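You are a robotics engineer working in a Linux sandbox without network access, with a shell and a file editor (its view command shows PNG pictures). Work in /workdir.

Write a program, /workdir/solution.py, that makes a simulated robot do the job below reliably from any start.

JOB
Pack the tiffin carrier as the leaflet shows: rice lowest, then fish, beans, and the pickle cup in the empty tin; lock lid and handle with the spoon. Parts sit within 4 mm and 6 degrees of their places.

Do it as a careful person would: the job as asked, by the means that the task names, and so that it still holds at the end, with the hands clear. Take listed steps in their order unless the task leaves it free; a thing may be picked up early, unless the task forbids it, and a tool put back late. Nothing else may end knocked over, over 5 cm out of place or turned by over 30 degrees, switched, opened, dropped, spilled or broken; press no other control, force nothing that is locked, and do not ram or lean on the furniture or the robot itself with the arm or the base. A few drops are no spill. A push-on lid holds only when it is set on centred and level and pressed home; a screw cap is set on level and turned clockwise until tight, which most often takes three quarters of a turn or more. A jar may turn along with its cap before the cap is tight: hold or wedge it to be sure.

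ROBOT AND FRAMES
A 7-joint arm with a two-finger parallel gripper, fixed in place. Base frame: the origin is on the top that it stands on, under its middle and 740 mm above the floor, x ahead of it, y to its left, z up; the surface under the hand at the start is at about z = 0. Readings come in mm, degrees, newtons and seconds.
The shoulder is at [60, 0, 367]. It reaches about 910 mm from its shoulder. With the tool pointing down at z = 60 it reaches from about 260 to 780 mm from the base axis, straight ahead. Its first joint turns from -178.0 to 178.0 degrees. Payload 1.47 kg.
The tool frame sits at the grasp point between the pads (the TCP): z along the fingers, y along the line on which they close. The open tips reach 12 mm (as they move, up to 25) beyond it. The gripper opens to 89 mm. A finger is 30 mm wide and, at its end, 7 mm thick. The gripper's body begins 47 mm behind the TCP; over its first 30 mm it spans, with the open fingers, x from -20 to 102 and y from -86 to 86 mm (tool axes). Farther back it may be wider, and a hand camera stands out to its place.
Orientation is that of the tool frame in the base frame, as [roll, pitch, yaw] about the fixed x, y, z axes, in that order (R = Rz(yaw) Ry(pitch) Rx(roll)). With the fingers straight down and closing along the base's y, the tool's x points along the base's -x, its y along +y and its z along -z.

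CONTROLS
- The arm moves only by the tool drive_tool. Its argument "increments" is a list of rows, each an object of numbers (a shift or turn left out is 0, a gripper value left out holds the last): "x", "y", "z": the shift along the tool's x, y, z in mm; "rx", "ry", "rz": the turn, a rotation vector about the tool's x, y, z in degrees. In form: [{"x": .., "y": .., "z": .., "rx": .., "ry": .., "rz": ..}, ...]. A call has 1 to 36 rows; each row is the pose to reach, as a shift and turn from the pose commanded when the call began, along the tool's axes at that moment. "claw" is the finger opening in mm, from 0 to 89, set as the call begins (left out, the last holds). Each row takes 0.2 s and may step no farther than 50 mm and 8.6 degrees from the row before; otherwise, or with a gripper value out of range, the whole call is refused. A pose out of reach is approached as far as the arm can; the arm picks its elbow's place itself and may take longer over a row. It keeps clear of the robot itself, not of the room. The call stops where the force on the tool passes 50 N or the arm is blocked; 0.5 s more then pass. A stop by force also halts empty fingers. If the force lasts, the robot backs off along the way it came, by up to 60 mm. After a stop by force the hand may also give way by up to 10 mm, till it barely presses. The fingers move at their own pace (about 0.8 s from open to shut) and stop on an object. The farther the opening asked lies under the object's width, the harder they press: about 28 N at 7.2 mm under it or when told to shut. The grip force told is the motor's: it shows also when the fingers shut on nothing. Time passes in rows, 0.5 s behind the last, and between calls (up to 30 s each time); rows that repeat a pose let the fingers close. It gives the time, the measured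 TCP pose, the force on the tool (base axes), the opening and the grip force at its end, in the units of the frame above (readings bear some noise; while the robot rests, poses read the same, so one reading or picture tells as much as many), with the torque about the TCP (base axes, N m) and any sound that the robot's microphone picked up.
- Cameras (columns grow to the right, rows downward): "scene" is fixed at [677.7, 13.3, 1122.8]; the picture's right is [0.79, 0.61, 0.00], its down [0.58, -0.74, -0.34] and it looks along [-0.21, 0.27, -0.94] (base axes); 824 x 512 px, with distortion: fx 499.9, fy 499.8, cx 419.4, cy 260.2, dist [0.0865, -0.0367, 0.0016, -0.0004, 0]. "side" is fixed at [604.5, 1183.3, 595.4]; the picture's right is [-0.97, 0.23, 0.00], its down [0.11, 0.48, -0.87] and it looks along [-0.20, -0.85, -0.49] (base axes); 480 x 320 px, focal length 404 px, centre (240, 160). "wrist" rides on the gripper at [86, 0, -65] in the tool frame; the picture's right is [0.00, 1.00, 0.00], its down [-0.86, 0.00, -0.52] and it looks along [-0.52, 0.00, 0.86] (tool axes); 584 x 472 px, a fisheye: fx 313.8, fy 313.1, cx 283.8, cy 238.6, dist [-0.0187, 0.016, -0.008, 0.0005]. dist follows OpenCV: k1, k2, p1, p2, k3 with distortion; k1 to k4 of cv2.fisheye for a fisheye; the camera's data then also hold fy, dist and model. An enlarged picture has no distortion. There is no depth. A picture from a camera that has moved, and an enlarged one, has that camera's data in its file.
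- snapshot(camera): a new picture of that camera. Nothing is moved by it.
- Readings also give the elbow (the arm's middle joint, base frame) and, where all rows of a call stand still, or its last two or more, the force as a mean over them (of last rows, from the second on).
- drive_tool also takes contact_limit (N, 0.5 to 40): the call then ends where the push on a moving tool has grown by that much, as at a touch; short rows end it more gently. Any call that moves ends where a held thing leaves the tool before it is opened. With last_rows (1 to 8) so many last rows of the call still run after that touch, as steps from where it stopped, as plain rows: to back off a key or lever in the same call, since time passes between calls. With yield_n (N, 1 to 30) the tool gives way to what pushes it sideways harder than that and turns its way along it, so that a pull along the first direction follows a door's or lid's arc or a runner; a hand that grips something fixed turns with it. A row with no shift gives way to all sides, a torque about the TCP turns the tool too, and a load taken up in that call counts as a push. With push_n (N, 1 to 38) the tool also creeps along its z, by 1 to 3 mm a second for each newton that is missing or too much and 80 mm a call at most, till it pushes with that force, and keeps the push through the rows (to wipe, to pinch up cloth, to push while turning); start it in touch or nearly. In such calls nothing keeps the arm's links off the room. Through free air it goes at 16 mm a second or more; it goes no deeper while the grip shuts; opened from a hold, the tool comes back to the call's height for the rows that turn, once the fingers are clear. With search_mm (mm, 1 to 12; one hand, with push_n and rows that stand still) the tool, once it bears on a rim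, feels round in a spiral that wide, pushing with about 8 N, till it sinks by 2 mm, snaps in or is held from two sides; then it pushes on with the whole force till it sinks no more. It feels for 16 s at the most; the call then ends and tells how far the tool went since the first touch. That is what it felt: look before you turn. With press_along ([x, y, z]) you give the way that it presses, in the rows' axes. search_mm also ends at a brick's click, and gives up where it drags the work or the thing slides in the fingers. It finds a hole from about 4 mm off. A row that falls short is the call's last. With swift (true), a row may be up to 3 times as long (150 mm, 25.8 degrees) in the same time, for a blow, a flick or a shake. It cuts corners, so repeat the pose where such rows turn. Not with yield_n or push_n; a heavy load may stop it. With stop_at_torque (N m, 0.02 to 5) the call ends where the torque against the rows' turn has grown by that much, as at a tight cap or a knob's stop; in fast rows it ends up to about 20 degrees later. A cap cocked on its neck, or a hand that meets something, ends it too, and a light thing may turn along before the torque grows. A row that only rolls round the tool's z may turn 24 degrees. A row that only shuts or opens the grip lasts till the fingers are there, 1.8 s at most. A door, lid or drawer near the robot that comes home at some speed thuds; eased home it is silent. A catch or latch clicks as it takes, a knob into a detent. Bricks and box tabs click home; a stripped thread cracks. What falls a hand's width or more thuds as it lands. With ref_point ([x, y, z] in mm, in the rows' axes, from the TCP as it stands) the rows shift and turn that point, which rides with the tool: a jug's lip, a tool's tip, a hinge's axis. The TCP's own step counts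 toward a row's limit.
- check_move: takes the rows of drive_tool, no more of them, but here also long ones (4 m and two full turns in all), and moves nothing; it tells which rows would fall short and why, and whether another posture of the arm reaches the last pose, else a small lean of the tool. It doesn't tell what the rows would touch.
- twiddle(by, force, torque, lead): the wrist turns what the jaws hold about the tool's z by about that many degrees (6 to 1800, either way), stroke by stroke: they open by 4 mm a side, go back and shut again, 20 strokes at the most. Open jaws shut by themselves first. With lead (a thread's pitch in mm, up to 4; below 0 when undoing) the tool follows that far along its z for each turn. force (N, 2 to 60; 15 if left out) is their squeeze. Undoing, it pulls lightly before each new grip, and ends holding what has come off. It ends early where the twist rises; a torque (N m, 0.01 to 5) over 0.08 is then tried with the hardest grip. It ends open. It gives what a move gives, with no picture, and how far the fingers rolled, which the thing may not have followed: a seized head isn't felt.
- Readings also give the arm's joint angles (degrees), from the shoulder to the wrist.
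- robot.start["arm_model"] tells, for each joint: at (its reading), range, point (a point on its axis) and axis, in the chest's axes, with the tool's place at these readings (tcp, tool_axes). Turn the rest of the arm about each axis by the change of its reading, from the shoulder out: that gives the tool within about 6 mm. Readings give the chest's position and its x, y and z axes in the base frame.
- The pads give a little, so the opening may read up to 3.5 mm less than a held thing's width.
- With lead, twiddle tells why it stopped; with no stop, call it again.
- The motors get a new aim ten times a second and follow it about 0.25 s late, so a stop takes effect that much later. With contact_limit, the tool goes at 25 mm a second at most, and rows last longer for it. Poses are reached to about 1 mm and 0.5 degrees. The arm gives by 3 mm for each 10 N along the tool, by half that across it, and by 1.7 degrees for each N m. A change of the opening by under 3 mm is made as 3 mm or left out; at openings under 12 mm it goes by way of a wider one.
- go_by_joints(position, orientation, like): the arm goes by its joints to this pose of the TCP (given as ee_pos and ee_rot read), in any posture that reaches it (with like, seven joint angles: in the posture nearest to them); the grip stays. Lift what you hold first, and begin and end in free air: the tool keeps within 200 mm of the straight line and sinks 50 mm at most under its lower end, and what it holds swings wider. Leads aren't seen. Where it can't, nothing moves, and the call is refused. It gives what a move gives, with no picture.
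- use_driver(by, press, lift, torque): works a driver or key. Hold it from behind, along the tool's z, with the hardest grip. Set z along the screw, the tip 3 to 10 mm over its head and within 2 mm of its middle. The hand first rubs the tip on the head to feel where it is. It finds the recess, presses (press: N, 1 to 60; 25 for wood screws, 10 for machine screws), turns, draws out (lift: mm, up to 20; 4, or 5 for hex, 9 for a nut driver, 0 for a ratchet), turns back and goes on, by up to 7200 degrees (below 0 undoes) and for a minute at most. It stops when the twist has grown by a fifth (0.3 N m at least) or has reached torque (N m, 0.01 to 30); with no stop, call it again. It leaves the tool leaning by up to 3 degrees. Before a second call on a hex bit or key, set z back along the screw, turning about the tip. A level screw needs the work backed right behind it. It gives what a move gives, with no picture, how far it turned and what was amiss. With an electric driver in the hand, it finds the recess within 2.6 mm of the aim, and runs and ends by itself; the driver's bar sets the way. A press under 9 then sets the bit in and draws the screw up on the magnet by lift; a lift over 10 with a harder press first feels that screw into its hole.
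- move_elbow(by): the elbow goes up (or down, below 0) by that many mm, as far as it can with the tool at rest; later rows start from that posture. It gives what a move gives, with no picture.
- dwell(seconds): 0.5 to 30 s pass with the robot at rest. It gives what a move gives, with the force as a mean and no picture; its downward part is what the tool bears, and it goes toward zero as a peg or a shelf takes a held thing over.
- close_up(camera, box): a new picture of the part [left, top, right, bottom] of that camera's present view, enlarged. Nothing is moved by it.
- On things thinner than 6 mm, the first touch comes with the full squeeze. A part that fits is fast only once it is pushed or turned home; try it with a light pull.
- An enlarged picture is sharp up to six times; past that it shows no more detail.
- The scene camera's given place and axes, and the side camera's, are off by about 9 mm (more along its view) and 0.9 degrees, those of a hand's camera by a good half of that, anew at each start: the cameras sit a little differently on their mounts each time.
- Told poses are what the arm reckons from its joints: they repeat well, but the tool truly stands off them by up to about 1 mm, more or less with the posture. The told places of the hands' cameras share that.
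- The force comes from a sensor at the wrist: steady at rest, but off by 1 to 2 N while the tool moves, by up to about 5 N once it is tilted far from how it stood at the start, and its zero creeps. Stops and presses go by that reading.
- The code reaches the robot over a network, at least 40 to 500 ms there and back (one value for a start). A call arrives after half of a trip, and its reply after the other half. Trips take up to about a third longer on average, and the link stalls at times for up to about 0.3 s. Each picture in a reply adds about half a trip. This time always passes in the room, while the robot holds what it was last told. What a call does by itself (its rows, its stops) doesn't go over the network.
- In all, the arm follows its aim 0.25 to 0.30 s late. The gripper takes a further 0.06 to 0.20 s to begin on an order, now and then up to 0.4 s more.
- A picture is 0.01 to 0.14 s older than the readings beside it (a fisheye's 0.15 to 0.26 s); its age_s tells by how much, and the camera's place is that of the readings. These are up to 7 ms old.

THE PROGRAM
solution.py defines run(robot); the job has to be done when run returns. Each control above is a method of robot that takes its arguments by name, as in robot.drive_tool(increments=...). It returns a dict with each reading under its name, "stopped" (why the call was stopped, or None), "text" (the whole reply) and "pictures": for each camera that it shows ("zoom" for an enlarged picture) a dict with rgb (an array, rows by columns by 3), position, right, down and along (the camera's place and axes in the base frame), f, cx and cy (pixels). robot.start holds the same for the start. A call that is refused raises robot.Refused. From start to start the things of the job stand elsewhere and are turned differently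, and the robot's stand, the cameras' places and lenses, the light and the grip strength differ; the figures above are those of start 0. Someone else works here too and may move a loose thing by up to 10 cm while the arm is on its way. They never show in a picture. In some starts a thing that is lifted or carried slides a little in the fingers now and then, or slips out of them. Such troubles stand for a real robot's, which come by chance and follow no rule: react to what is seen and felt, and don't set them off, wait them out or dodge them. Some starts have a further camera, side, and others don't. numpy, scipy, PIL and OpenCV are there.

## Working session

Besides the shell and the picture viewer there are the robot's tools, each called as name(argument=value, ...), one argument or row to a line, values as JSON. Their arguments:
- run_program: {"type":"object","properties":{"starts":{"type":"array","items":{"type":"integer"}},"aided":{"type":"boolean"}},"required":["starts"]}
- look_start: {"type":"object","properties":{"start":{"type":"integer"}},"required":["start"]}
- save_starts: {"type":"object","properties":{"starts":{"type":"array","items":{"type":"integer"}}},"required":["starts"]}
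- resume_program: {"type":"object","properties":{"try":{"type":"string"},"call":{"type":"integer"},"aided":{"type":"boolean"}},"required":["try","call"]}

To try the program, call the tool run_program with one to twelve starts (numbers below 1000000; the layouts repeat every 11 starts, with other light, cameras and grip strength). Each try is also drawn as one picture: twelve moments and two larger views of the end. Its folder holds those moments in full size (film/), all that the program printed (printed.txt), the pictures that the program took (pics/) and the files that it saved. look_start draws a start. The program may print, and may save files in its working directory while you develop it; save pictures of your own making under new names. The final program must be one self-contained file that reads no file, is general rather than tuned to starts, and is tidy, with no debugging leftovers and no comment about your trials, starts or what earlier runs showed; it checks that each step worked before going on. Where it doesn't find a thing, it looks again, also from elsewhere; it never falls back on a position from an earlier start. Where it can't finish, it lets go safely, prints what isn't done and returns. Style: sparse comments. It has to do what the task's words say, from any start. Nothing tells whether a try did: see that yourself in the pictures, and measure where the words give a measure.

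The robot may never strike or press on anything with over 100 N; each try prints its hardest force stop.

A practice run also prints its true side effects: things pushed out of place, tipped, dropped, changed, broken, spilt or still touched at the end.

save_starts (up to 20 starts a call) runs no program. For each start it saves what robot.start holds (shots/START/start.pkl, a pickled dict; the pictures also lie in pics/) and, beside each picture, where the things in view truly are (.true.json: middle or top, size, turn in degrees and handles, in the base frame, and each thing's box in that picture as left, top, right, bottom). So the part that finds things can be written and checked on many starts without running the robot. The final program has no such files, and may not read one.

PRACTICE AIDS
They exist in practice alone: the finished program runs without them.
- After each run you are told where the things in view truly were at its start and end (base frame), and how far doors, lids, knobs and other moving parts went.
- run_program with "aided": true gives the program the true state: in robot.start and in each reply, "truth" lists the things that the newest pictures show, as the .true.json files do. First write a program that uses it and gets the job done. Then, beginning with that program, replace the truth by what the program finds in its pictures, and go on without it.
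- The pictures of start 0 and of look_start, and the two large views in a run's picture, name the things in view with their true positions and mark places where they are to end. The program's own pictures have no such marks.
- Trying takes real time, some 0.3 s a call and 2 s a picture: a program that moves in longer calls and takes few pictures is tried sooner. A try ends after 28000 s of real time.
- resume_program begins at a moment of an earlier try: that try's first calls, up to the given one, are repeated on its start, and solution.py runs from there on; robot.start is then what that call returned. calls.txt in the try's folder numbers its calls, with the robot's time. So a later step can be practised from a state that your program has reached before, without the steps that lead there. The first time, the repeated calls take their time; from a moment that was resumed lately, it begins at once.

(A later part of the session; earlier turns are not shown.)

```bash
cd /workdir; cat src/d_fit.py src/e_plan.py src/f_arm.py
```

```text
# ------------------------------------------------------------------ exact fits to edges

Fit = namedtuple('Fit', 'pose support edges pixels')
FLAT = np.array([1, 1, 0, 0, 0, 1.0])


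def trace(view, edges):
    """Pixel, outward normal and pixels per mm of edge samples given in the base frame."""
    uv = view.project(edges[:, :3])
    along = view.project(edges[:, :3] + 0.1 * edges[:, 3:6]) - uv
    normal = along[:, ::-1] * [-1, 1] / (norm(along, axis=1, keepdims=True) + 1e-9)
    scale = view.picture['f'] / ((edges[:, :3] - view.camera[:3, 3]) @ view.camera[:3, 2])
    return uv + normal * (scale * edges[:, 6])[:, None], normal, scale


def crossings(view, uv, normal, bright, span):
    """Strength and exact place of the edges met along each normal, for steps from -span to span."""
    steps = np.arange(-span - 2, span + 3)
    line = uv[:, None] + steps[:, None] * normal[:, None]
    side = (normal[:, ::-1] * [1, -1])[:, None]
    log = np.mean([sample(view.log, line + k * side, (4, 4, 4)) for k in (-3, -1.5, 0, 1.5, 3)], 0)
    metal = 2 * log.min(2) - 1.2 * log.max(2)
    change = norm(log[:, :-2] - log[:, 2:], axis=2) / np.sqrt(3)
    rise = np.where(bright[:, None] > 0, np.maximum(metal[:, :-2] - metal[:, 2:], 0.25 * change), change)
    a, b, c = rise[:, :-2], rise[:, 1:-1], rise[:, 2:]
    peak = (b > a) & (b >= c)
    return peak * b ** 2 / (b ** 2 + 0.05 ** 2), steps[2:-2] + peak * (c - a) / (4 * b - 2 * a - 2 * c + 1e-9)


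def fit(view, edges, solids, guess, spread, pivot=None):
    """Moves a model from its guessed pose onto the picture's edges.

    spread: how far it may be off along and about the axes of pivot (its own, if none).
    """
    pivot, spread = guess if pivot is None else pivot, np.array(spread, float)
    edges = edges[view.sees(apply(guess, edges[:, :3]), moved(solids, guess))]
    if len(edges) < 25:
        return Fit(guess, 0.0, edges[:0], np.zeros((0, 2)))
    rows, state = np.arange(len(edges)), np.zeros(6)

    def placed(s):
        return pivot @ twist(s * spread) @ inv(pivot) @ guess

    for width in (1, 0.6, 0.35, 0.2, 0.1, 0, 0, 0, 0):
        uv, normal, scale = trace(view, shifted(edges, placed(state)))
        slope = np.stack([((trace(view, shifted(edges, placed(state + 0.01 * e)))[0] - uv) * normal).sum(1) * 100
                          for e in np.eye(6)], 1)
        play = width * np.median(norm(slope, axis=1))
        slack = max(0.3 * play, 0.3 * np.median(scale), 1.0)
        span = int(3 * (play + slack)) + 2
        strength, place = crossings(view, uv, normal, edges[:, 7], span)
        if width:
            near = np.zeros_like(strength)
            for k in range(-int(2 * slack), int(2 * slack) + 1):
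                near = np.maximum(near, np.roll(strength, k, 1) * np.exp(-0.5 * (k / slack) ** 2))
            tries = RANDOM.normal(size=(2500, 6)) * width * (spread > 0)
            tries[0] = 0
            score = near[rows, np.clip(np.rint(tries @ slope.T).astype(int) + span, 0, 2 * span)].mean(1)
            state = state + tries[np.argmax(score - 0.002 * ((state + tries) ** 2).sum(1))]
        else:
            weight = strength * np.exp(-0.5 * (place / slack) ** 2)
            pick = weight.argmax(1)
            weight, miss = weight[rows, pick], place[rows, pick]
            weighted = slope.T * weight / (8 * slack ** 2)
            state = state + np.linalg.solve(weighted @ slope + np.eye(6), weighted @ miss - state)
    good = weight > 0.3
    return Fit(placed(state), weight.mean(), edges[good], (uv + normal * miss[:, None])[good])


def fit_any_turn(view, edges, solids, guess):
    """As fit, for a round thing whose turn is not known."""
    on_circles = np.abs((edges[:, :2] * edges[:, 3:5]).sum(1)) + np.abs(edges[:, 5]) < 1e-6
    centred = fit(view, edges[on_circles], solids, guess, [8, 8, 0, 0, 0, 0]).pose

    def support(T):
        model = shifted(edges, T)
        model = model[view.sees(model[:, :3], moved(solids, T))]
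        if len(model) < 25:
            return 0.0
        uv, normal, scale = trace(view, model)
        span = int(np.median(scale)) + 1
        strength, place = crossings(view, uv, normal, model[:, 7], span)
        return (strength * np.exp(-(place / span) ** 2)).max(1).mean()
    turns = sorted((centred @ pose(yaw=yaw) for yaw in range(0, 180, 3)), key=support)
    return max((fit(view, edges, solids, T, 2 * FLAT) for T in turns[-3:]), key=lambda f: f.support)



def fit_best(view, shape, guesses, spread, pivot):
    """The best fit from several guesses, the likeliest first; pivot is given in the thing's frame."""
    results = [fit(view, shape.edges, shape.solids, T, spread, T @ pivot) for T in guesses]
    best = max(results, key=lambda r: r.support - np.dot([0.003, 0.008], apart(guesses[0], r.pose)))
    return fit(view, shape.edges, shape.solids, best.pose, np.minimum(spread, 1), best.pose @ pivot)


def spoon_lies(view, guess):
    """Ways in which a spoon that looks like the guess can lie: on its rest, across it or on the table."""
    eye, ends = view.camera[:3, 3], apply(guess, [(BOWL, 0, 7), (TIP, 0, 7)])
    for heights in ((21, 21), (7, 2), (11, 2), (7, 22), (7, 45), (21, 2), (32, 6)):
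        bowl, tip = eye + (ends - eye) * ((heights - eye[2]) / (ends[:, 2] - eye[2]))[:, None]
        x, y, z = unit(bowl - tip)
        yield pose(*bowl, *np.degrees([np.arctan2(y, x), -np.arcsin(z)])) @ pose(-BOWL, 0, -7)

# ------------------------------------------------------------------ room for the arm

SHOULDER = np.array([60, 0, 367.0])
UPPER_ARM, FOREARM = 297.7, 351.2
STAND = [box((-140, 140), (-130, 230), (66, 100)), drum(118, (0, 66)), drum(70, (100, 400), pose(60))]
TABLE = [box((-2000, 2000), (-2000, 2000), (-500, 0))]
BLOCKED = 50.0


def fingertip(opening):
    return np.interp(opening, [30, 48, 60, 89], [25, 23, 21, 12])


def hand_balls(opening):
    """The hand as balls (x, y, z, radius) in the tool frame."""
    tip, y = fingertip(opening), opening / 2
    pairs = [(8, y + 4, tip - 7, 7), (-8, y + 4, tip - 7, 7), (6, y + 8, tip - 25, 11), (-6, y + 8, tip - 25, 11),
             (0, y + 16, tip - 50, 19), (0, 42 + 0.6 * y, -50, 20), (0, 25, -72, 27), (0, 14, -105, 36)]
    return np.vstack([pairs, np.multiply(pairs, [1, -1, 1, 1]),
                      [(0, 0, -145, 47), (0, 0, -195, 50), (0, 0, -247, 52), (90, 0, -76, 25), (62, 0, -105, 14)]])


def hand_solids(opening):
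    tip, y = fingertip(opening), opening / 2
    side = [box((-16, 16), (y - 0.5, y + 9), (tip - 55, tip + 1)), box((-16, 16), (y, y + 17), (tip - 60, tip - 18)),
            box((-16, 16), (y + 5, y + 36), (-70, tip - 42)), box((-16, 16), (y + 5, 64 + 0.6 * y), (-70, -30))]
    return side + moved(side, pose(yaw=180)) + [box((-21, 21), (-52, 52), (-85, -46))]


def arm_shape(tools):
    """Wrist and elbow with the elbow on top, and how far the arm is from stretched, folded and leaning back."""
    z = tools[:, :3, 2]
    flange = tools[:, :3, 3] - 247 * z
    out = unit((flange - SHOULDER) * [1, 1, 0])
    wrist = flange - 76 * unit(out - z * (out * z).sum(1, keepdims=True))
    span = wrist - SHOULDER
    d = norm(span, axis=1)
    rise = (np.arctan2(span[:, 2], (span * out).sum(1))
            + np.arccos(np.clip((UPPER_ARM ** 2 + d ** 2 - FOREARM ** 2) / (2 * UPPER_ARM * d), -1, 1)))
    elbow = SHOULDER + UPPER_ARM * (out * np.cos(rise)[:, None] + np.outer(np.sin(rise), [0, 0, 1]))
    return wrist, elbow, np.c_[641 - d, d - 142, 200 + UPPER_ARM * np.cos(rise)]


def polar(T):
    """A tool pose as bearing, radius, height, spin of the wrist, pitch and roll."""
    x, y, z = T[:3, 3] - SHOULDER * [1, 1, 0]
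    yaw, pitch, roll = Rotation.from_matrix(T[:3, :3]).as_euler('ZYX', degrees=True)
    bearing = np.degrees(np.arctan2(y, x))
    return np.array([bearing, np.hypot(x, y), z, wrap(yaw - bearing), pitch, wrap(roll - 180)])


def from_polar(q):
    q = np.atleast_2d(q)
    a = np.radians(q[:, 0])
    T = np.tile(np.eye(4), (len(q), 1, 1))
    T[:, :3, :3] = Rotation.from_euler('ZYX', np.c_[q[:, 0] + q[:, 3], q[:, 4], q[:, 5] + 180], degrees=True).as_matrix()
    T[:, :3, 3] = np.c_[SHOULDER[0] + q[:, 1] * np.cos(a), q[:, 1] * np.sin(a), q[:, 2]]
    return T


def progress(knots):
    """Way gone at each knot of a polar path; a degree of turn counts as 3 mm or more."""
    step = np.diff(knots, axis=0)
    shift = norm(np.c_[np.radians(step[:, 0]) * np.maximum(knots[1:, 1], knots[:-1, 1]), step[:, 1:3]], axis=1)
    turn = norm(np.c_[step[:, 0] + step[:, 3], step[:, 4:]], axis=1)
    return np.r_[0, np.cumsum(np.hypot(shift, 3 * turn) + 1e-6)]


def along(knots, ways):
    return from_polar(np.stack([np.interp(ways, progress(knots), column) for column in knots.T], 1))


class Room:
    """Obstacles, each as (solids, clearance wished for), as met by the hand and its load."""

    def __init__(self, obstacles, opening, load=()):
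        self.obstacles = [solids for solids, _ in obstacles]
        self.wish = np.array([wish for _, wish in obstacles] + [25, 40, 130], float)
        self.load = np.vstack([np.zeros((0, 3)), *map(hull, load)])
        self.balls = np.vstack([hand_balls(opening), np.insert(self.load, 3, 1, axis=1)])

    def clearance(self, tools):
        wrist, elbow, limits = arm_shape(tools)
        forearm = wrist[:, None] + (elbow - wrist)[:, None] * np.linspace(0, 0.6, 4)[:, None]
        points = np.hstack([apply(tools, self.balls[:, :3]), forearm])
        radii = np.r_[self.balls[:, 3], [52] * 4]
        return np.c_[np.transpose([np.min([(gap(s, points) - radii).min(1) for s in solids], 0)
                                   for solids in self.obstacles]), limits]

    def cramp(self, clearance, least):
        return (np.clip(1 - clearance / self.wish, 0, 2) ** 2 + BLOCKED * (clearance < least)).sum(1)

    def risk(self, tools):
        """How much harm the load would do if it fell: it is best low, and not over other things."""
        if not len(self.load):
            return 0.0
        points = apply(tools, self.load[::3])
        shadow = points * [1, 1, 0] + [0, 0, 12]
        over = np.min([gap(s, shadow).min(1) for solids in self.obstacles for s in solids], 0) < 10
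        return points[..., 2].min(1).clip(0).mean() / 25 + 4 * over.mean()

    def cost(self, *tools):
        """How awkward the worst of these tool poses is; BLOCKED or more if it can't be taken."""
        spin = max(abs(polar(T)[3]) for T in tools)
        return self.cramp(self.clearance(np.array(tools)), 2).max() + 0.2 * (spin / 180) ** 2 + (spin / 175) ** 12

    def route(self, start, goal):
        """Polar knots of a short, roomy and safe way between two polar poses."""
        ends = self.clearance(from_polar([start, goal])).min(0)
        least = np.minimum(ends, np.minimum(0.6 * self.wish, 22)) - 2
        if (self.clearance(from_polar(goal)) < -3).any():
            raise Trouble('the place is out of reach')

        def price(knots, limit):
            length = progress(knots)[-1]
            if length >= limit:
                return np.inf, False
            tools = along(knots, np.linspace(0, length, int(length / 14) + 3))
            cramp = self.cramp(self.clearance(tools), least)
            return length * (1 + 8 * cramp.mean() + self.risk(tools)), cramp.max() < BLOCKED

        def draft(shares):
            return start + (goal - start) * np.r_[0, shares, 1][:, None]
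        best = draft([0.25, 0.5, 0.75])
        lowest, free = price(best, np.inf)
        if free and (lowest < 1.1 * progress(best)[-1] or progress(best)[-1] < 60):
            return best
        for i in range(900):
            if free and i >= (300 if len(self.load) else 120):
                return best
            if i % 300 < 50:
                knots = draft(np.sort(RANDOM.random(3) ** [2, 1, 0.3]))
                knots[1:4, 2] = RANDOM.choice([start[2], goal[2]]) + RANDOM.uniform(0, 160) * RANDOM.random(3)
            else:
                knots = best.copy()
            nudge = RANDOM.normal(size=(3, 4)) * [8, 60, 50, 10] * RANDOM.random((3, 1)) ** 3
            knots[1:4, :4] += nudge
            knots[1:4, 3] = np.clip(knots[1:4, 3], min(start[3], goal[3], -150), max(start[3], goal[3], 150))
            cost, clear = price(knots, lowest)
            if cost < lowest:
                best, lowest, free = knots, cost, clear
        if not free:
            raise Trouble('no free way')
        return best

# ------------------------------------------------------------------ the robot

class Arm:
    def __init__(self, robot):
        self.robot = robot
        self.read(robot.start)
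        self.lens = View(robot.start['pictures']['wrist'])
        self.mount = inv(self.tool) @ self.lens.told
        self.correction, self.scene_shift = np.eye(4), np.eye(4)

    def read(self, reply):
        self.tool = pose(*reply['ee_pos'], *reply['ee_rot'][::-1])
        self.opening, self.force = reply['grip_width'], np.array(reply['ft_force'], float)
        self.joints, self.elbow = reply['joint angles'], np.array(reply['elbow'], float)

    def drive(self, path, **options):
        """Runs a row for each pose. False if the robot stopped early."""
        path = list(path)
        while path:
            rows = [untwist(inv(self.tool) @ T) for T in path[:34]]
            rows = rows[:next((i for i, row in enumerate(rows) if norm(row[3:]) > 160), len(rows))]
            aim, path = path[len(rows) - 1], path[len(rows):]
            rows += [] if path else rows[-1:] * 2
            reply = self.robot.drive_tool(
                increments=[dict(zip(('x', 'y', 'z', 'rx', 'ry', 'rz'), row.tolist())) for row in rows], **options)
            self.read(reply)
            if reply['stopped']:
                return False
            shift, turn = apart(self.tool, aim)
            if shift > 9 or turn > 3:
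                raise Trouble('the arm fell short')
        return True

    def line(self, goal, step=15, **options):
        shift, turn = apart(self.tool, goal)
        n = int(max(shift / step, turn / min(6, step / 2))) + 1
        way = untwist(inv(self.tool) @ goal)
        return self.drive([self.tool @ twist(way * (i + 1) / n) for i in range(n)], **options)

    def settle(self, goal, step=15):
        for _ in range(3):
            shift, turn = apart(self.tool, goal)
            if shift < 0.35 and turn < 0.2:
                return
            if not self.line(goal, step):
                raise Trouble('the arm was stopped')

    def travel(self, goal, room):
        start = polar(self.tool)
        start[3] = wrap(start[3] + self.joints[6]) - self.joints[6]
        knots = room.route(start, polar(goal))
        length = progress(knots)[-1]
        ways, speed = [0], 0
        while ways[-1] < length:
            speed = min(speed + 6, 24, 4 + np.sqrt(8 * (length - ways[-1])))
            ways.append(ways[-1] + speed)
        path = along(knots, ways[1:])
        for leg in np.array_split(path, len(path) // 30 + 1):
            if not self.drive(leg):
                raise Trouble('the arm was stopped')
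            self.raise_elbow()

    def raise_elbow(self):
        if arm_shape(self.tool[None])[1][0, 2] - self.elbow[2] > 15 and abs(self.joints[6]) < 150:
            self.read(self.robot.move_elbow(by=300))

    def untangle(self):
        """Back to the plain posture; only for an empty hand in free air."""
        bearing, _, _, spin, _, _ = polar(self.tool)
        if abs(self.joints[2]) > 40 or abs(self.joints[4]) > 60:
            turn = Rotation.from_matrix(self.tool[:3, :3]).as_euler('xyz', degrees=True)
            self.read(self.robot.go_by_joints(position=self.tool[:3, 3].tolist(), orientation=turn.tolist(),
                                              like=[float(bearing), 0, 0, 110, 0, 70, float(-spin)]))

    def grip(self, opening):
        self.read(self.robot.drive_tool(increments=[{}] * 4, claw=float(opening)))

    def preview(self, tool, blockers=()):
        """The hand camera's view from this tool pose, to judge what it would show."""
        view = View(self.lens.picture, blockers=moved([*hand_solids(self.opening), *blockers], tool))
        view.camera = tool @ self.mount @ self.correction
        return view

    def scene(self):
        view = View(self.robot.snapshot(camera='scene')['pictures']['scene'])
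        view.camera = self.scene_shift @ view.told
        return view

    def snapshot(self, blockers=()):
        picture = self.robot.snapshot(camera='wrist')['pictures']['wrist']
        return View(picture, self.correction, self.preview(self.tool, blockers).blockers)

    def close_up(self, points, margin, blockers=()):
        """An enlarged picture of these points from the hand camera, with margin mm around them."""
        view = self.preview(self.tool, blockers)
        uv = view.project(np.vstack([points + step for step in margin * np.vstack([np.eye(3), -np.eye(3)])]))
        low, high = np.clip(uv.min(0), 0, view.size - 60), np.clip(uv.max(0), 0, view.size)
        corners = [*map(int, low), *map(int, np.maximum(high, low + 60))]
        picture = self.robot.close_up(camera='wrist', box=corners)['pictures']['zoom']
        return View(picture, self.correction, view.blockers)
```

```bash
cd /workdir; cat dev/dbg.py dev/build.py dev/resume.py dev/vv.py
```

```text
# ---- development tracing (never part of the final file)
import pickle as _pk, time as _time, inspect as _insp, traceback as _tb
np.set_printoptions(precision=1, suppress=True, linewidth=200)
_LF = [None]; _LAST = [None]; _N = [0]; _J = [None]; _TRUTH = {}; _T0 = _time.time(); _CLK = [0, 0]
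_SH = {'carrier frame': 'frame', 'rice tin': 'rice', 'chilli fish tin': 'fish', 'bean tin': 'beans', 'empty tin': 'empty', 'pickle cup': 'cup', 'carrier lid': 'lid', 'carrying handle': 'handle', 'locking spoon': 'spoon', 'spoon rest': 'rest'}
def _show(T): return np.r_[T[:3, 3], Rotation.from_matrix(T[:3, :3]).as_euler('ZYX', degrees=True)]
_print = print
def _log(*a):
    with open('log.txt', 'a') as f: _print('[%d %.0f]' % (_CLK[1], _CLK[0]), *a, file=f)
def print(*a): _log(*a); _print(*a)
class _Robot:
    def __init__(s, r): s.r = r; s.start = r.start; s.Refused = r.Refused
    def __getattr__(s, k):
        def f(**kw):
            r = getattr(s.r, k)(**kw); _CLK[0] = r.get('clock', _CLK[0]); _CLK[1] += 1
            for t in r.get('truth') or []:
                n = _SH.get(t['name'], t['name']); new = (t['centre'][:2], t['foot_top_z'][0], t['yaw'], t['tilt'])
                if n in _TRUTH and _J[0] and n != _J[0].held and (norm(np.subtract(new[0], _TRUTH[n][0])) > 3 or abs(new[1] - _TRUTH[n][1]) > 3) and n != _LAST[0]:
                    _log('  ** MOVED', n, _TRUTH[n], '->', new)
                _TRUTH[n] = new
            if _J[0] and _J[0].held: _LAST[0] = _J[0].held
            if r.get('stopped') or 'short' in r.get('text', '') or 'sound' in r.get('text', '') or 'heard' in r.get('text', ''):
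                _log('  !', k, r.get('stopped'), [l for l in r['text'].split('\n') if 'short' in l or 'sound' in l or 'heard' in l], r['ee_pos'], 'F', r['ft_force'], 'w', r['grip_width'], 'q', np.round(r['joint angles']))
            if k in ('move_elbow', 'go_by_joints'): _log('  ', k, np.round(r['joint angles']))
            return r
        return f
_fit = fit
def fit(view, edges, solids, guess, spread, pivot=None):
    r = _fit(view, edges, solids, guess, spread, pivot)
    who = [f.function for f in _insp.stack(0)[1:6] if f.function[0] not in '<_']
    if not hasattr(view, 'n'):
        _N[0] += 1; view.n = _N[0]; view.fits = []
    view.fits.append(dict(edges=edges, solids=[tuple(s) for s in solids], guess=guess, spread=spread, pivot=pivot, fit=tuple(r), who=who))
    p = dict(view.picture); p['rgb'] = cv2.imencode('.jpg', p['rgb'], [1, 98, cv2.IMWRITE_JPEG_SAMPLING_FACTOR, cv2.IMWRITE_JPEG_SAMPLING_FACTOR_444])[1]
    j = _J[0]
    _pk.dump(dict(pic=p, camera=view.camera, blockers=[tuple(s) for s in view.blockers], fits=view.fits, tool=j.arm.tool, held=j.held, packed=list(j.packed), truth=dict(_TRUTH)), open('v%03d.pkl' % view.n, 'wb'))
    _LF[0] = r
    return r
def _wrap(cls, name, after):
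    old = getattr(cls, name)
    def new(self, *a, **k):
        try: r = old(self, *a, **k)
        except Trouble as e:
            _log('  x', name, e); raise
        after(self, r, *a, **k); return r
    setattr(cls, name, new)
def _lastfit(): return _LF[0]
def _m(j, r, name, *a, **k): _log('measure', name, 'v%d' % _N[0], '%.2f' % _LF[0].support, _show(_LF[0].pose)[:6 if name == 'spoon' else 4], _TRUTH.get(name, ''))
_wrap(Job, 'measure', _m)
_sv = Job.survey
def _s(j, *a):
    old = dict(j.at); _sv(j, *a)
    ch = {n: (T[:2, 3].round().tolist(), round(heading(T))) for n, T in j.at.items() if n not in old or old[n] is not T}
    bad = {n: (T[:2, 3].round().tolist(), _TRUTH[n][0]) for n, T in j.at.items() if n in _TRUTH and n != j.held and norm(T[:2, 3] - _TRUTH[n][0]) > 25}
    _log('survey', ch)
    if bad: _log('  ** WRONG', bad)
Job.survey = _s
_wrap(Job, 'calibrate', lambda j, r: _log('calib', untwist(j.arm.correction) * [1, 1, 1, 10, 10, 10], _show(j.at['frame'])[:4]))
_wrap(Job, 'check_grasp', lambda j, r: _log('grasp', j.held, 'v%d' % _N[0], '%.2f d=%.1f' % (_LF[0].support, r), 'off', untwist(j.grasp @ j._grip), 'at', _show(j.arm.tool @ j.grasp), _TRUTH.get(j.held, ''), 'F', j.arm.force, 'w', j.arm.opening))
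_take = Job.take
def _t(j, name, grip):
    j._grip = grip; _log('take', name, 'polar', polar(j.at[name] @ grip), 'grip', _show(grip)); return _take(j, name, grip)
Job.take = _t
_lg = Job.let_go
def _l(j, *a):
    _log('let go', j.held, _show(inv(j.at['frame']) @ j.arm.tool @ j.grasp), 'F', j.arm.force, 'q', np.round(j.arm.joints)); _lg(j, *a)
Job.let_go = _l
_ap = apart
def apart(A, B):
    if _insp.stack(0)[1].function == 'check_seat': _log('seat v%d %.2f' % (_N[0], _LF[0].support), untwist(inv(A) @ B))
    return _ap(A, B)
_wrap(Job, 'sight_window', lambda j, r, *a: _log('window v%d' % _N[0], '%.2f' % _LF[0].support, _show(j.at['frame'])[:4], 'polar', polar(j.arm.tool)))
_wrap(Job, 'drag_nearer', lambda j, r, n: _log('dragged', _show(j.at[n])[:4]))
_cand = Job.candidates
def _c(j, view, name):
    r = _cand(j, view, name)
    if not hasattr(view, 'sc'):
        view.sc = []; _N[0] += 1; view.k = _N[0]
        p = dict(view.picture); p['rgb'] = cv2.imencode('.jpg', p['rgb'], [1, 98, cv2.IMWRITE_JPEG_SAMPLING_FACTOR, cv2.IMWRITE_JPEG_SAMPLING_FACTOR_444])[1]
        _pk.dump(dict(pic=p, camera=view.camera, blockers=[tuple(s) for s in view.blockers], fits=[], tool=j.arm.tool, held=j.held, packed=list(j.packed), truth=dict(_TRUTH)), open('v%03d.pkl' % view.k, 'wb'))
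    view.sc.append('%s %.2f' % (name, r[0][0]))
    if name == 'leaflet' or 'nearby' in [f.function for f in _insp.stack(0)[1:3]]: _log('search v%d' % view.k, view.picture.get('model'), *view.sc)
    return r
Job.candidates = _c
_init = Job.__init__
def _i(j, robot): _J[0] = j; _init(j, robot)
Job.__init__ = _i
_run = run
def run(robot):
    try: _run(_Robot(robot))
    except Exception: print(_tb.format_exc())
    _log('real time %.0f' % (_time.time() - _T0))
import glob,sys
s='\n'.join(open(f).read().rstrip('\n')+'\n' for f in sorted(glob.glob('/workdir/src/*.py')))
s=s.replace('\n\n# -----','\n\n\n# -----').replace('\n\n\n\n','\n\n\n').replace('\n\n\n\n','\n\n\n')
open('/workdir/dev/sol.py','w').write(s)
if len(sys.argv)>1:
    if sys.argv[1]!='final': s+='\n\n'+open(sys.argv[1]).read()
    open('/workdir/solution.py','w').write(s)
# resume.py RUN CALL [experiment.py]: builds solution.py that goes on from that call
import sys,re,glob,subprocess,numpy as np
run,call=sys.argv[1],int(sys.argv[2])
d=glob.glob(f'/workdir/runs/{run}*')[0]; f=glob.glob(d+'/log.txt') or [d+'/printed.txt']
num=lambda s:[float(x) for x in s.split()]
packed={}; cal=fr=None; at={}; last=None
for l in open(f[0]):
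    m=re.match(r'\[(\d+) \d+\] (.*)',l)
    if not m: continue
    if int(m[1])>call: break
    t=m[2]
    if t.startswith('calib'): cal=num(re.findall(r'\[([^\]]*)\]',t)[0])
    if t.startswith('survey'): at.update(eval(t[7:]))
    if t.startswith('measure frame') and float(t.split()[3])>.42: fr=num(re.findall(r'\[([^\]]*)\]',t)[0])
    if t.startswith('let go'): last=t.split()[2]
    if t.startswith('seat'): packed[last]=1
subprocess.run(['python3','/workdir/dev/build.py','/workdir/dev/dbg.py'])
s=open('/workdir/solution.py').read()
s+=f'''
def _prep(j):
    j.arm.correction = twist(np.array({cal}) / [1, 1, 1, 10, 10, 10])
    j.at = {{n: pose(*p, 14 * (n == 'spoon'), a + 1e-3) for n, (p, a) in {at}.items() if n not in {list(packed)}}}
    j.at['frame'] = pose({fr[0]}, {fr[1]}, 0, {fr[3]})
    j.calibrated = True
    j.packed = {{n: pose(z=PARTS[n].seat) for n in {list(packed)}}}
    _log('calib', np.array({cal})); _log('survey', {at})
Job.prepare = _prep
_pack = Job.pack
Job.pack = lambda j, n: None if n in j.packed else _pack(j, n)
_run2 = run
def run(robot):
    st = robot.drive_tool(increments=[{{}}]); st = dict(st); st['pictures'] = dict(robot.snapshot(camera='wrist')['pictures'])
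    class R:
        start = st; Refused = robot.Refused
        def __getattr__(s, k): return getattr(robot, k)
    _CLK[1] = {call} + 2
    _run2(R())
'''
if len(sys.argv)>3: s+=open(sys.argv[3]).read()
open('/workdir/solution.py','w').write(s)
import sys,pickle,glob; sys.path.insert(0,'/workdir/dev')
from tv import *
def loadv(run,n):
    d=pickle.load(open(sorted(glob.glob(f'/workdir/runs/{run}*/v{n:03d}.pkl'))[0],'rb'))
    p=dict(d['pic']); p['rgb']=cv2.imdecode(p['rgb'],1)
    v=View(p,blockers=[Solid(*s) for s in d['blockers']]); v.camera=d['camera']; v.d=d
    for f in d['fits']:
        f['solids']=[Solid(*s) for s in f['solids']]; f['fit']=Fit(*f['fit'])
    return v
if __name__=='__main__':
    run=sys.argv[1]; ims=[]
    for a in sys.argv[2:]:
        n,_,i=a.partition(':'); v=loadv(run,int(n)); F=v.d['fits']
        k=min(760/v.size[0],620/v.size[1])
        if F and i!='r':
            f=F[int(i or -1)]; ims.append(overlay(v,f['edges'],f['solids'],f['fit'],k,f"v{n} {f['who'][0]}"))
            print(n,f['who'],show(f['guess']),show(f['fit'].pose),f['fit'].support)
        else: ims.append(cv2.resize(v.picture['rgb'][:,:,::-1],None,fx=k,fy=k,interpolation=cv2.INTER_CUBIC))
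    tile(ims,min(len(ims),2),'/workdir/pics/o.png')
```

View /workdir/start0/pics/000_scene.png

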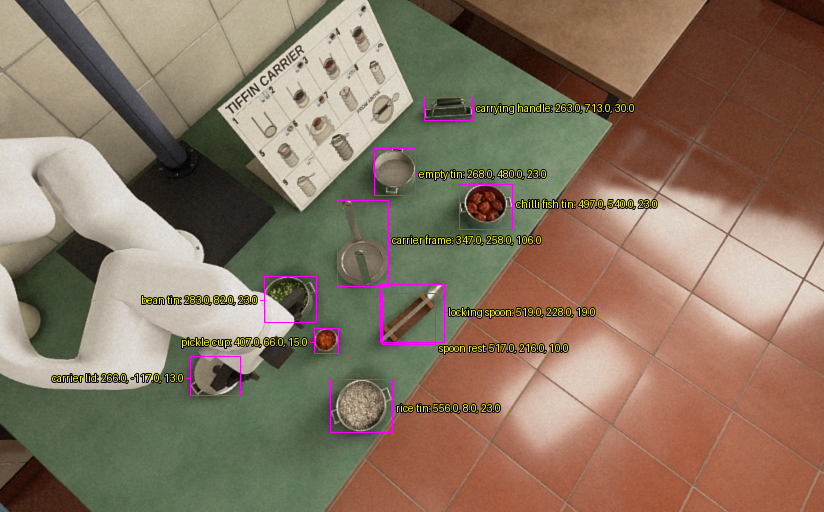

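```bash
cd /workdir; cat runs/015_start10/log.txt | cut -c1-230 | tail -70; ls runs/015_start10 | grep -v pkl
```

```text
[190 473] grasp cup v78 0.76 d=1.0 off [ 0.6  0.  -0.6  0.  -0.5  0. ] at [ 549.2 -144.8   20.4   -0.2    0.5    0.3] ([549.0, -144.0], 20.0, 93.0, 0) F [ 0.4  0.2 -0.8] w 48.0
[192 482] measure frame v79 0.60 [368.5 171.   -0.  104.1] ([369.0, 171.0], 0.0, -76.0, 0)
[193 482] grasp cup v80 0.67 d=0.8 off [ 0.3 -0.2 -1.2 -0.2 -0.5 -0. ] at [328.6 162.2 266.1 104.2   0.1  -0.2] ([328.0, 162.0], 265.0, -163.0, 1) F [ 0.5 -0.1 -0.7] w 48.0
[197 488] grasp cup v81 0.69 d=0.2 off [ 0.3 -0.1 -1.1 -0.2 -0.3  0. ] at [368.4 170.7 221.4 104.1  -0.5  -0.2] ([368.0, 170.0], 221.0, -163.0, 1) F [ 0.3 -0.1 -0.7] w 48.0
[203 502]   ! drive_tool stopped in row 9: the force on the tool changed by as much as was asked; the commanded pose now lies on the row's line, as far along as the tool got [] [369.2, 171.0, 164.6] F [0.3, 0.0, 0.6] w 48.0 q [ 16
[203 502] let go cup [  0.5  -0.9 129.7   0.1  -0.6  -0.3] F [0.3 0.  0.6] q [ 16.  -4.  12. 153.   3.  31. -48.]
[207 509] measure frame v82 0.61 [368.5 171.2   0.4 104.2] ([369.0, 171.0], 0.0, -76.0, 0)
[208 509] seat v83 0.58 [-0.2 -0.8 -0.  -0.1 -0.  -0. ]
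[210 513] search v85 fisheye lid 0.16 handle 0.86 spoon 0.91 rest 0.47 leaflet 0.07
[211 513] search v87 radial lid 0.25 handle 0.89 spoon 0.91 rest 0.46 leaflet 0.83
[211 513] survey {}
[213 530] search v88 fisheye lid 0.83
[214 530] measure lid v89 0.88 [ 267.7 -166.9    0.4   91.7] ([268.0, -167.0], 0.0, 92.0, 0)
[214 530] take lid polar [-38.8 266.5  39.   10.5   0.    0. ] grip [   0.   -0.   39. -120.    0.  180.]
[217 537] measure lid v90 0.82 [ 267.8 -167.2    0.4   91.7] ([268.0, -167.0], 0.0, 92.0, 0)
[224 548] grasp lid v91 0.82 d=0.3 off [ 0.2  0.2  0.1  0.   0.1 -0.1] at [ 268.5 -166.2   20.4   91.7   -0.1   -0. ] ([268.0, -166.0], 20.0, 92.0, 0) F [ 0.4  0.  -0.8] w 17.6
[226 556] measure frame v92 0.61 [368.3 170.3  -0.1 104.4] ([369.0, 171.0], 0.0, -76.0, 0)
[227 556] grasp lid v93 0.66 d=0.3 off [-0.1  0.2  0.1  0.1  0.2 -0.1] at [309.9 149.8 267.8 104.5  -0.2  -0.1] ([310.0, 150.0], 267.0, 105.0, 0) F [ 0.5 -0.2 -0.8] w 17.6
[231 562] grasp lid v94 0.71 d=0.2 off [-0.2  0.2 -0.   0.1  0.2 -0.1] at [368.1 170.1 222.3 104.5  -0.1   0.4] ([368.0, 170.0], 221.0, 105.0, 1) F [ 0.4 -0.1 -0.6] w 17.6
[233 568]   ! drive_tool stopped in row 11: the force on the tool changed by as much as was asked; the commanded pose now lies on the row's line, as far along as the tool got [] [368.6, 170.6, 234.7] F [0.3, 0.0, -0.7] w 17.6 q [ 
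[234 568] grasp lid v95 0.72 d=4.1 off [ 2.2 -0.3 -0.6 -1.5  0.1 -1.1] at [370.2 169.3 196.3 105.6   1.2   1.3] ([370.0, 170.0], 194.0, 106.0, 1) F [ 0.3  0.  -0.7] w 17.6
[237 574] measure frame v96 0.58 [368.6 171.   -0.1 104.8] ([369.0, 171.0], 0.0, -75.0, 0)
[238 574] grasp lid v97 0.64 d=0.9 off [ 2.1 -0.3 -0.8 -1.   0.  -0.8] at [312.  150.5 267.4 104.1  -0.5  -0.1] ([312.0, 150.0], 266.0, 104.0, 0) F [ 0.4  0.  -0.7] w 17.6
[242 581] grasp lid v98 0.70 d=0.4 off [ 2.2 -0.1 -0.8 -1.  -0.2 -0.9] at [368.1 171.1 222.2 104.7  -0.    0.3] ([368.0, 171.0], 222.0, 105.0, 0) F [ 0.4  0.1 -0.7] w 17.6
[248 594]   ! drive_tool stopped in row 9: the force on the tool changed by as much as was asked; the commanded pose now lies on the row's line, as far along as the tool got [] [366.9, 172.0, 202.4] F [0.1, -0.4, 0.5] w 17.6 q [ 1
[248 594] let go lid [  0.5  -0.3 164.2  -0.2  -0.1   0.3] F [ 0.1 -0.4  0.5] q [ 10. -12.  20. 152.   7.  39.  40.]
[252 600] measure frame v99 0.63 [368.8 171.   -0.5 104.5] ([369.0, 171.0], 0.0, -75.0, 0)
[253 600] seat v100 0.76 [ 0.7 -0.1  0.1 -0.1  0.1  0.5]
[255 604] search v102 fisheye handle 0.87 spoon 0.91 rest 0.49 leaflet 0.06
[256 604] search v104 radial handle 0.86 spoon 0.86 rest 0.43 leaflet 0.89
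[256 604] survey {}
[258 621] search v105 fisheye handle 0.87
[259 621] measure handle v106 0.54 [481.9 569.6   0.2 169.7] ([482.0, 570.0], 0.0, -10.0, 0)
[259 621] take handle polar [ 53.4 705.8  65.6 -63.6   0.   14. ] grip [   0.     3.4   65.6  180.     0.  -166. ]
[262 627] measure handle v107 0.53 [482.2 569.8   0.3 169.8] ([482.0, 570.0], 0.0, -10.0, 0)
[269 638] grasp handle v108 0.56 d=1.6 off [-0.2  0.5 -0.5 -0.1 -0.6 -0.2] at [482.4 569.4  19.7 170.1  -0.5  -0.2] ([482.0, 570.0], 20.0, -10.0, 0) F [ 0.7  0.  -0.9] w 16.0
[272 650] measure frame v109 0.51 [368.7 171.2  -0.2 104.5] ([369.0, 171.0], 0.0, -75.0, 0)
[273 650] grasp handle v110 0.61 d=1.1 off [-0.6  0.1  0.1 -0.4 -0.2 -0. ] at [438.4 167.6 237.1 -75.9   0.4   0.6] ([438.0, 167.0], 237.0, 104.0, 1) F [ 0.3  0.  -0.7] w 16.0
[277 657] grasp handle v111 0.55 d=1.2 off [-1.2 -0.2  0.3 -0.6  0.6 -0.1] at [368.3 172.5 221.6 -75.5   1.2   0.4] ([368.0, 172.0], 222.0, 104.0, 0) F [ 0.4  0.2 -0.7] w 16.0
[283 669]   ! drive_tool stopped in row 9: the force on the tool changed by as much as was asked; the commanded pose now lies on the row's line, as far along as the tool got [] [372.2, 172.1, 242.3] F [0.1, 0.3, 0.4] w 16.0 q [-19
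[283 669] let go handle [ -0.1  -0.5 176.4 179.9   1.    0.4] F [0.1 0.3 0.4] q [-19.  -6.  46. 135.   8.  64. -83.]
[287 678]    move_elbow [  3. -28.  22. 138.  11.  68. -10.]
[288 678] measure frame v112 0.67 [368.5 171.2  -0.3 104.6] ([369.0, 171.0], 0.0, -75.0, 0)
[289 678] seat v113 0.55 [ 0.7 -0.   0.  -1.   0.3 -0.1]
[291 682] search v115 fisheye spoon 0.90 rest 0.48 leaflet 0.06
[292 682] search v117 radial spoon 0.91 rest 0.46 leaflet 0.82
[292 682] survey {}
[294 696] search v118 fisheye spoon 0.93
[295 696] measure spoon v119 0.76 [529.4 231.3  14.2  93.8  -0.2  -0.2] ([529.0, 232.0], 15.0, 94.0, 0)
[296 696] search v120 fisheye rest 0.50
[297 696] measure rest v121 0.72 [530.3 220.   -0.1  93.8] ([530.0, 220.0], 0.0, 94.0, 0)
[297 696] take spoon polar [ 33.5 556.6  35.   60.3  14.8  -0.2] grip [ 76.    0.   20.5   0.   15.  180. ]
[300 705] measure spoon v122 0.81 [529.5 231.3  14.1  93.8   0.    0.1] ([529.0, 232.0], 15.0, 94.0, 0)
[306 715] grasp spoon v123 0.73 d=1.0 off [-0.1 -0.   0.6 -0.   0.   0.3] at [529.1 230.3  33.6  93.4  -0.   -0. ] ([529.0, 232.0], 35.0, 93.0, 0) F [ 0.3  0.4 -0.4] w 29.6
[308 722] measure frame v124 0.38 [370.4 171.2  -0.6 104.3] ([369.0, 171.0], 0.0, -75.0, 0)
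[309 722] search v125 fisheye frame 0.38
[310 722] measure frame v126 0.53 [368.5 171.1  -0.7 104.5] ([369.0, 171.0], 0.0, -75.0, 0)
[311 722] grasp spoon v127 0.75 d=1.6 off [-0.2 -0.3  0.4 -0.   0.6  0.4] at [461.   96.1 264.3 104.8  -0.3   0.2] ([461.0, 98.0], 265.0, 105.0, 0) F [ 0.3  0.6 -0.3] w 29.6
[316 738] grasp spoon v128 0.70 d=1.4 off [-0.6 -0.1  0.6 -0.1  1.   0.4] at [326.2 335.4 185.9 104.5  -0.7  -0.4] ([326.0, 337.0], 186.0, 105.0, 1) F [ 0.4  0.4 -0.4] w 29.6
[320 743] grasp spoon v129 0.69 d=0.6 off [-0.8 -0.   1.1 -0.1  1.1  0.4] at [325.6 334.6 187.1 104.5  -0.1   0.1] ([325.0, 337.0], 188.0, 105.0, 0) F [ 0.4  0.5 -0.3] w 29.6
[324 748] window v130 0.59 [368.7 171.1  -0.7 104.5] polar [ 59.  478.3 208.2  45.9  16.    0.4]
[329 753] grasp spoon v131 0.71 d=0.9 off [-1.  -0.1  0.7 -0.2  1.5  0.3] at [329.6 322.  186.9 104.5  -0.6   0.1] ([329.0, 324.0], 187.0, 105.0, 1) F [ 0.4  0.4 -0.3] w 29.6
[336 768] grasp spoon v132 0.58 d=2.7 off [-1.1 -0.1  0.7 -0.2  2.4  0.3] at [356.5 217.5 185.9 104.5  -0.6   0. ] ([356.0, 219.0], 186.0, 104.0, 1) F [ 0.4  0.6 -0.3] w 29.6
[340 773] grasp spoon v133 0.60 d=1.3 off [-0.4 -0.1  0.2 -0.2  2.8  0.3] at [356.5 219.1 186.4 104.5  -0.3  -0.1] ([356.0, 220.0], 187.0, 104.0, 0) F [ 0.4  0.5 -0.2] w 29.6
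[344 778] grasp spoon v134 0.61 d=0.9 off [-0.7 -0.5  0.4 -0.1  3.   0.4] at [356.3 217.7 186.  104.3  -0.1  -0.2] ([356.0, 219.0], 187.0, 104.0, 0) F [ 0.5  0.5 -0.2] w 29.6
[350 790] let go spoon [ 13.8  -0.7 186.6  -0.2  -0.1  -0.2] F [ 0.3  0.5 -0.2] q [ 36.   2.  14. 135. -19.  55. -43.]
[354 798] measure frame v135 0.57 [368.8 171.4  -0.1 104.5] ([369.0, 171.0], 0.0, -75.0, 0)
[355 798] seat v136 0.69 [-0.1 -1.1  0.   0.1  0.1  0. ]
[355 798] The carrier is packed and locked.
[355 798] real time 1335
calls.txt
film
film.png
log.txt
pics
printed.txt
solution.py
```

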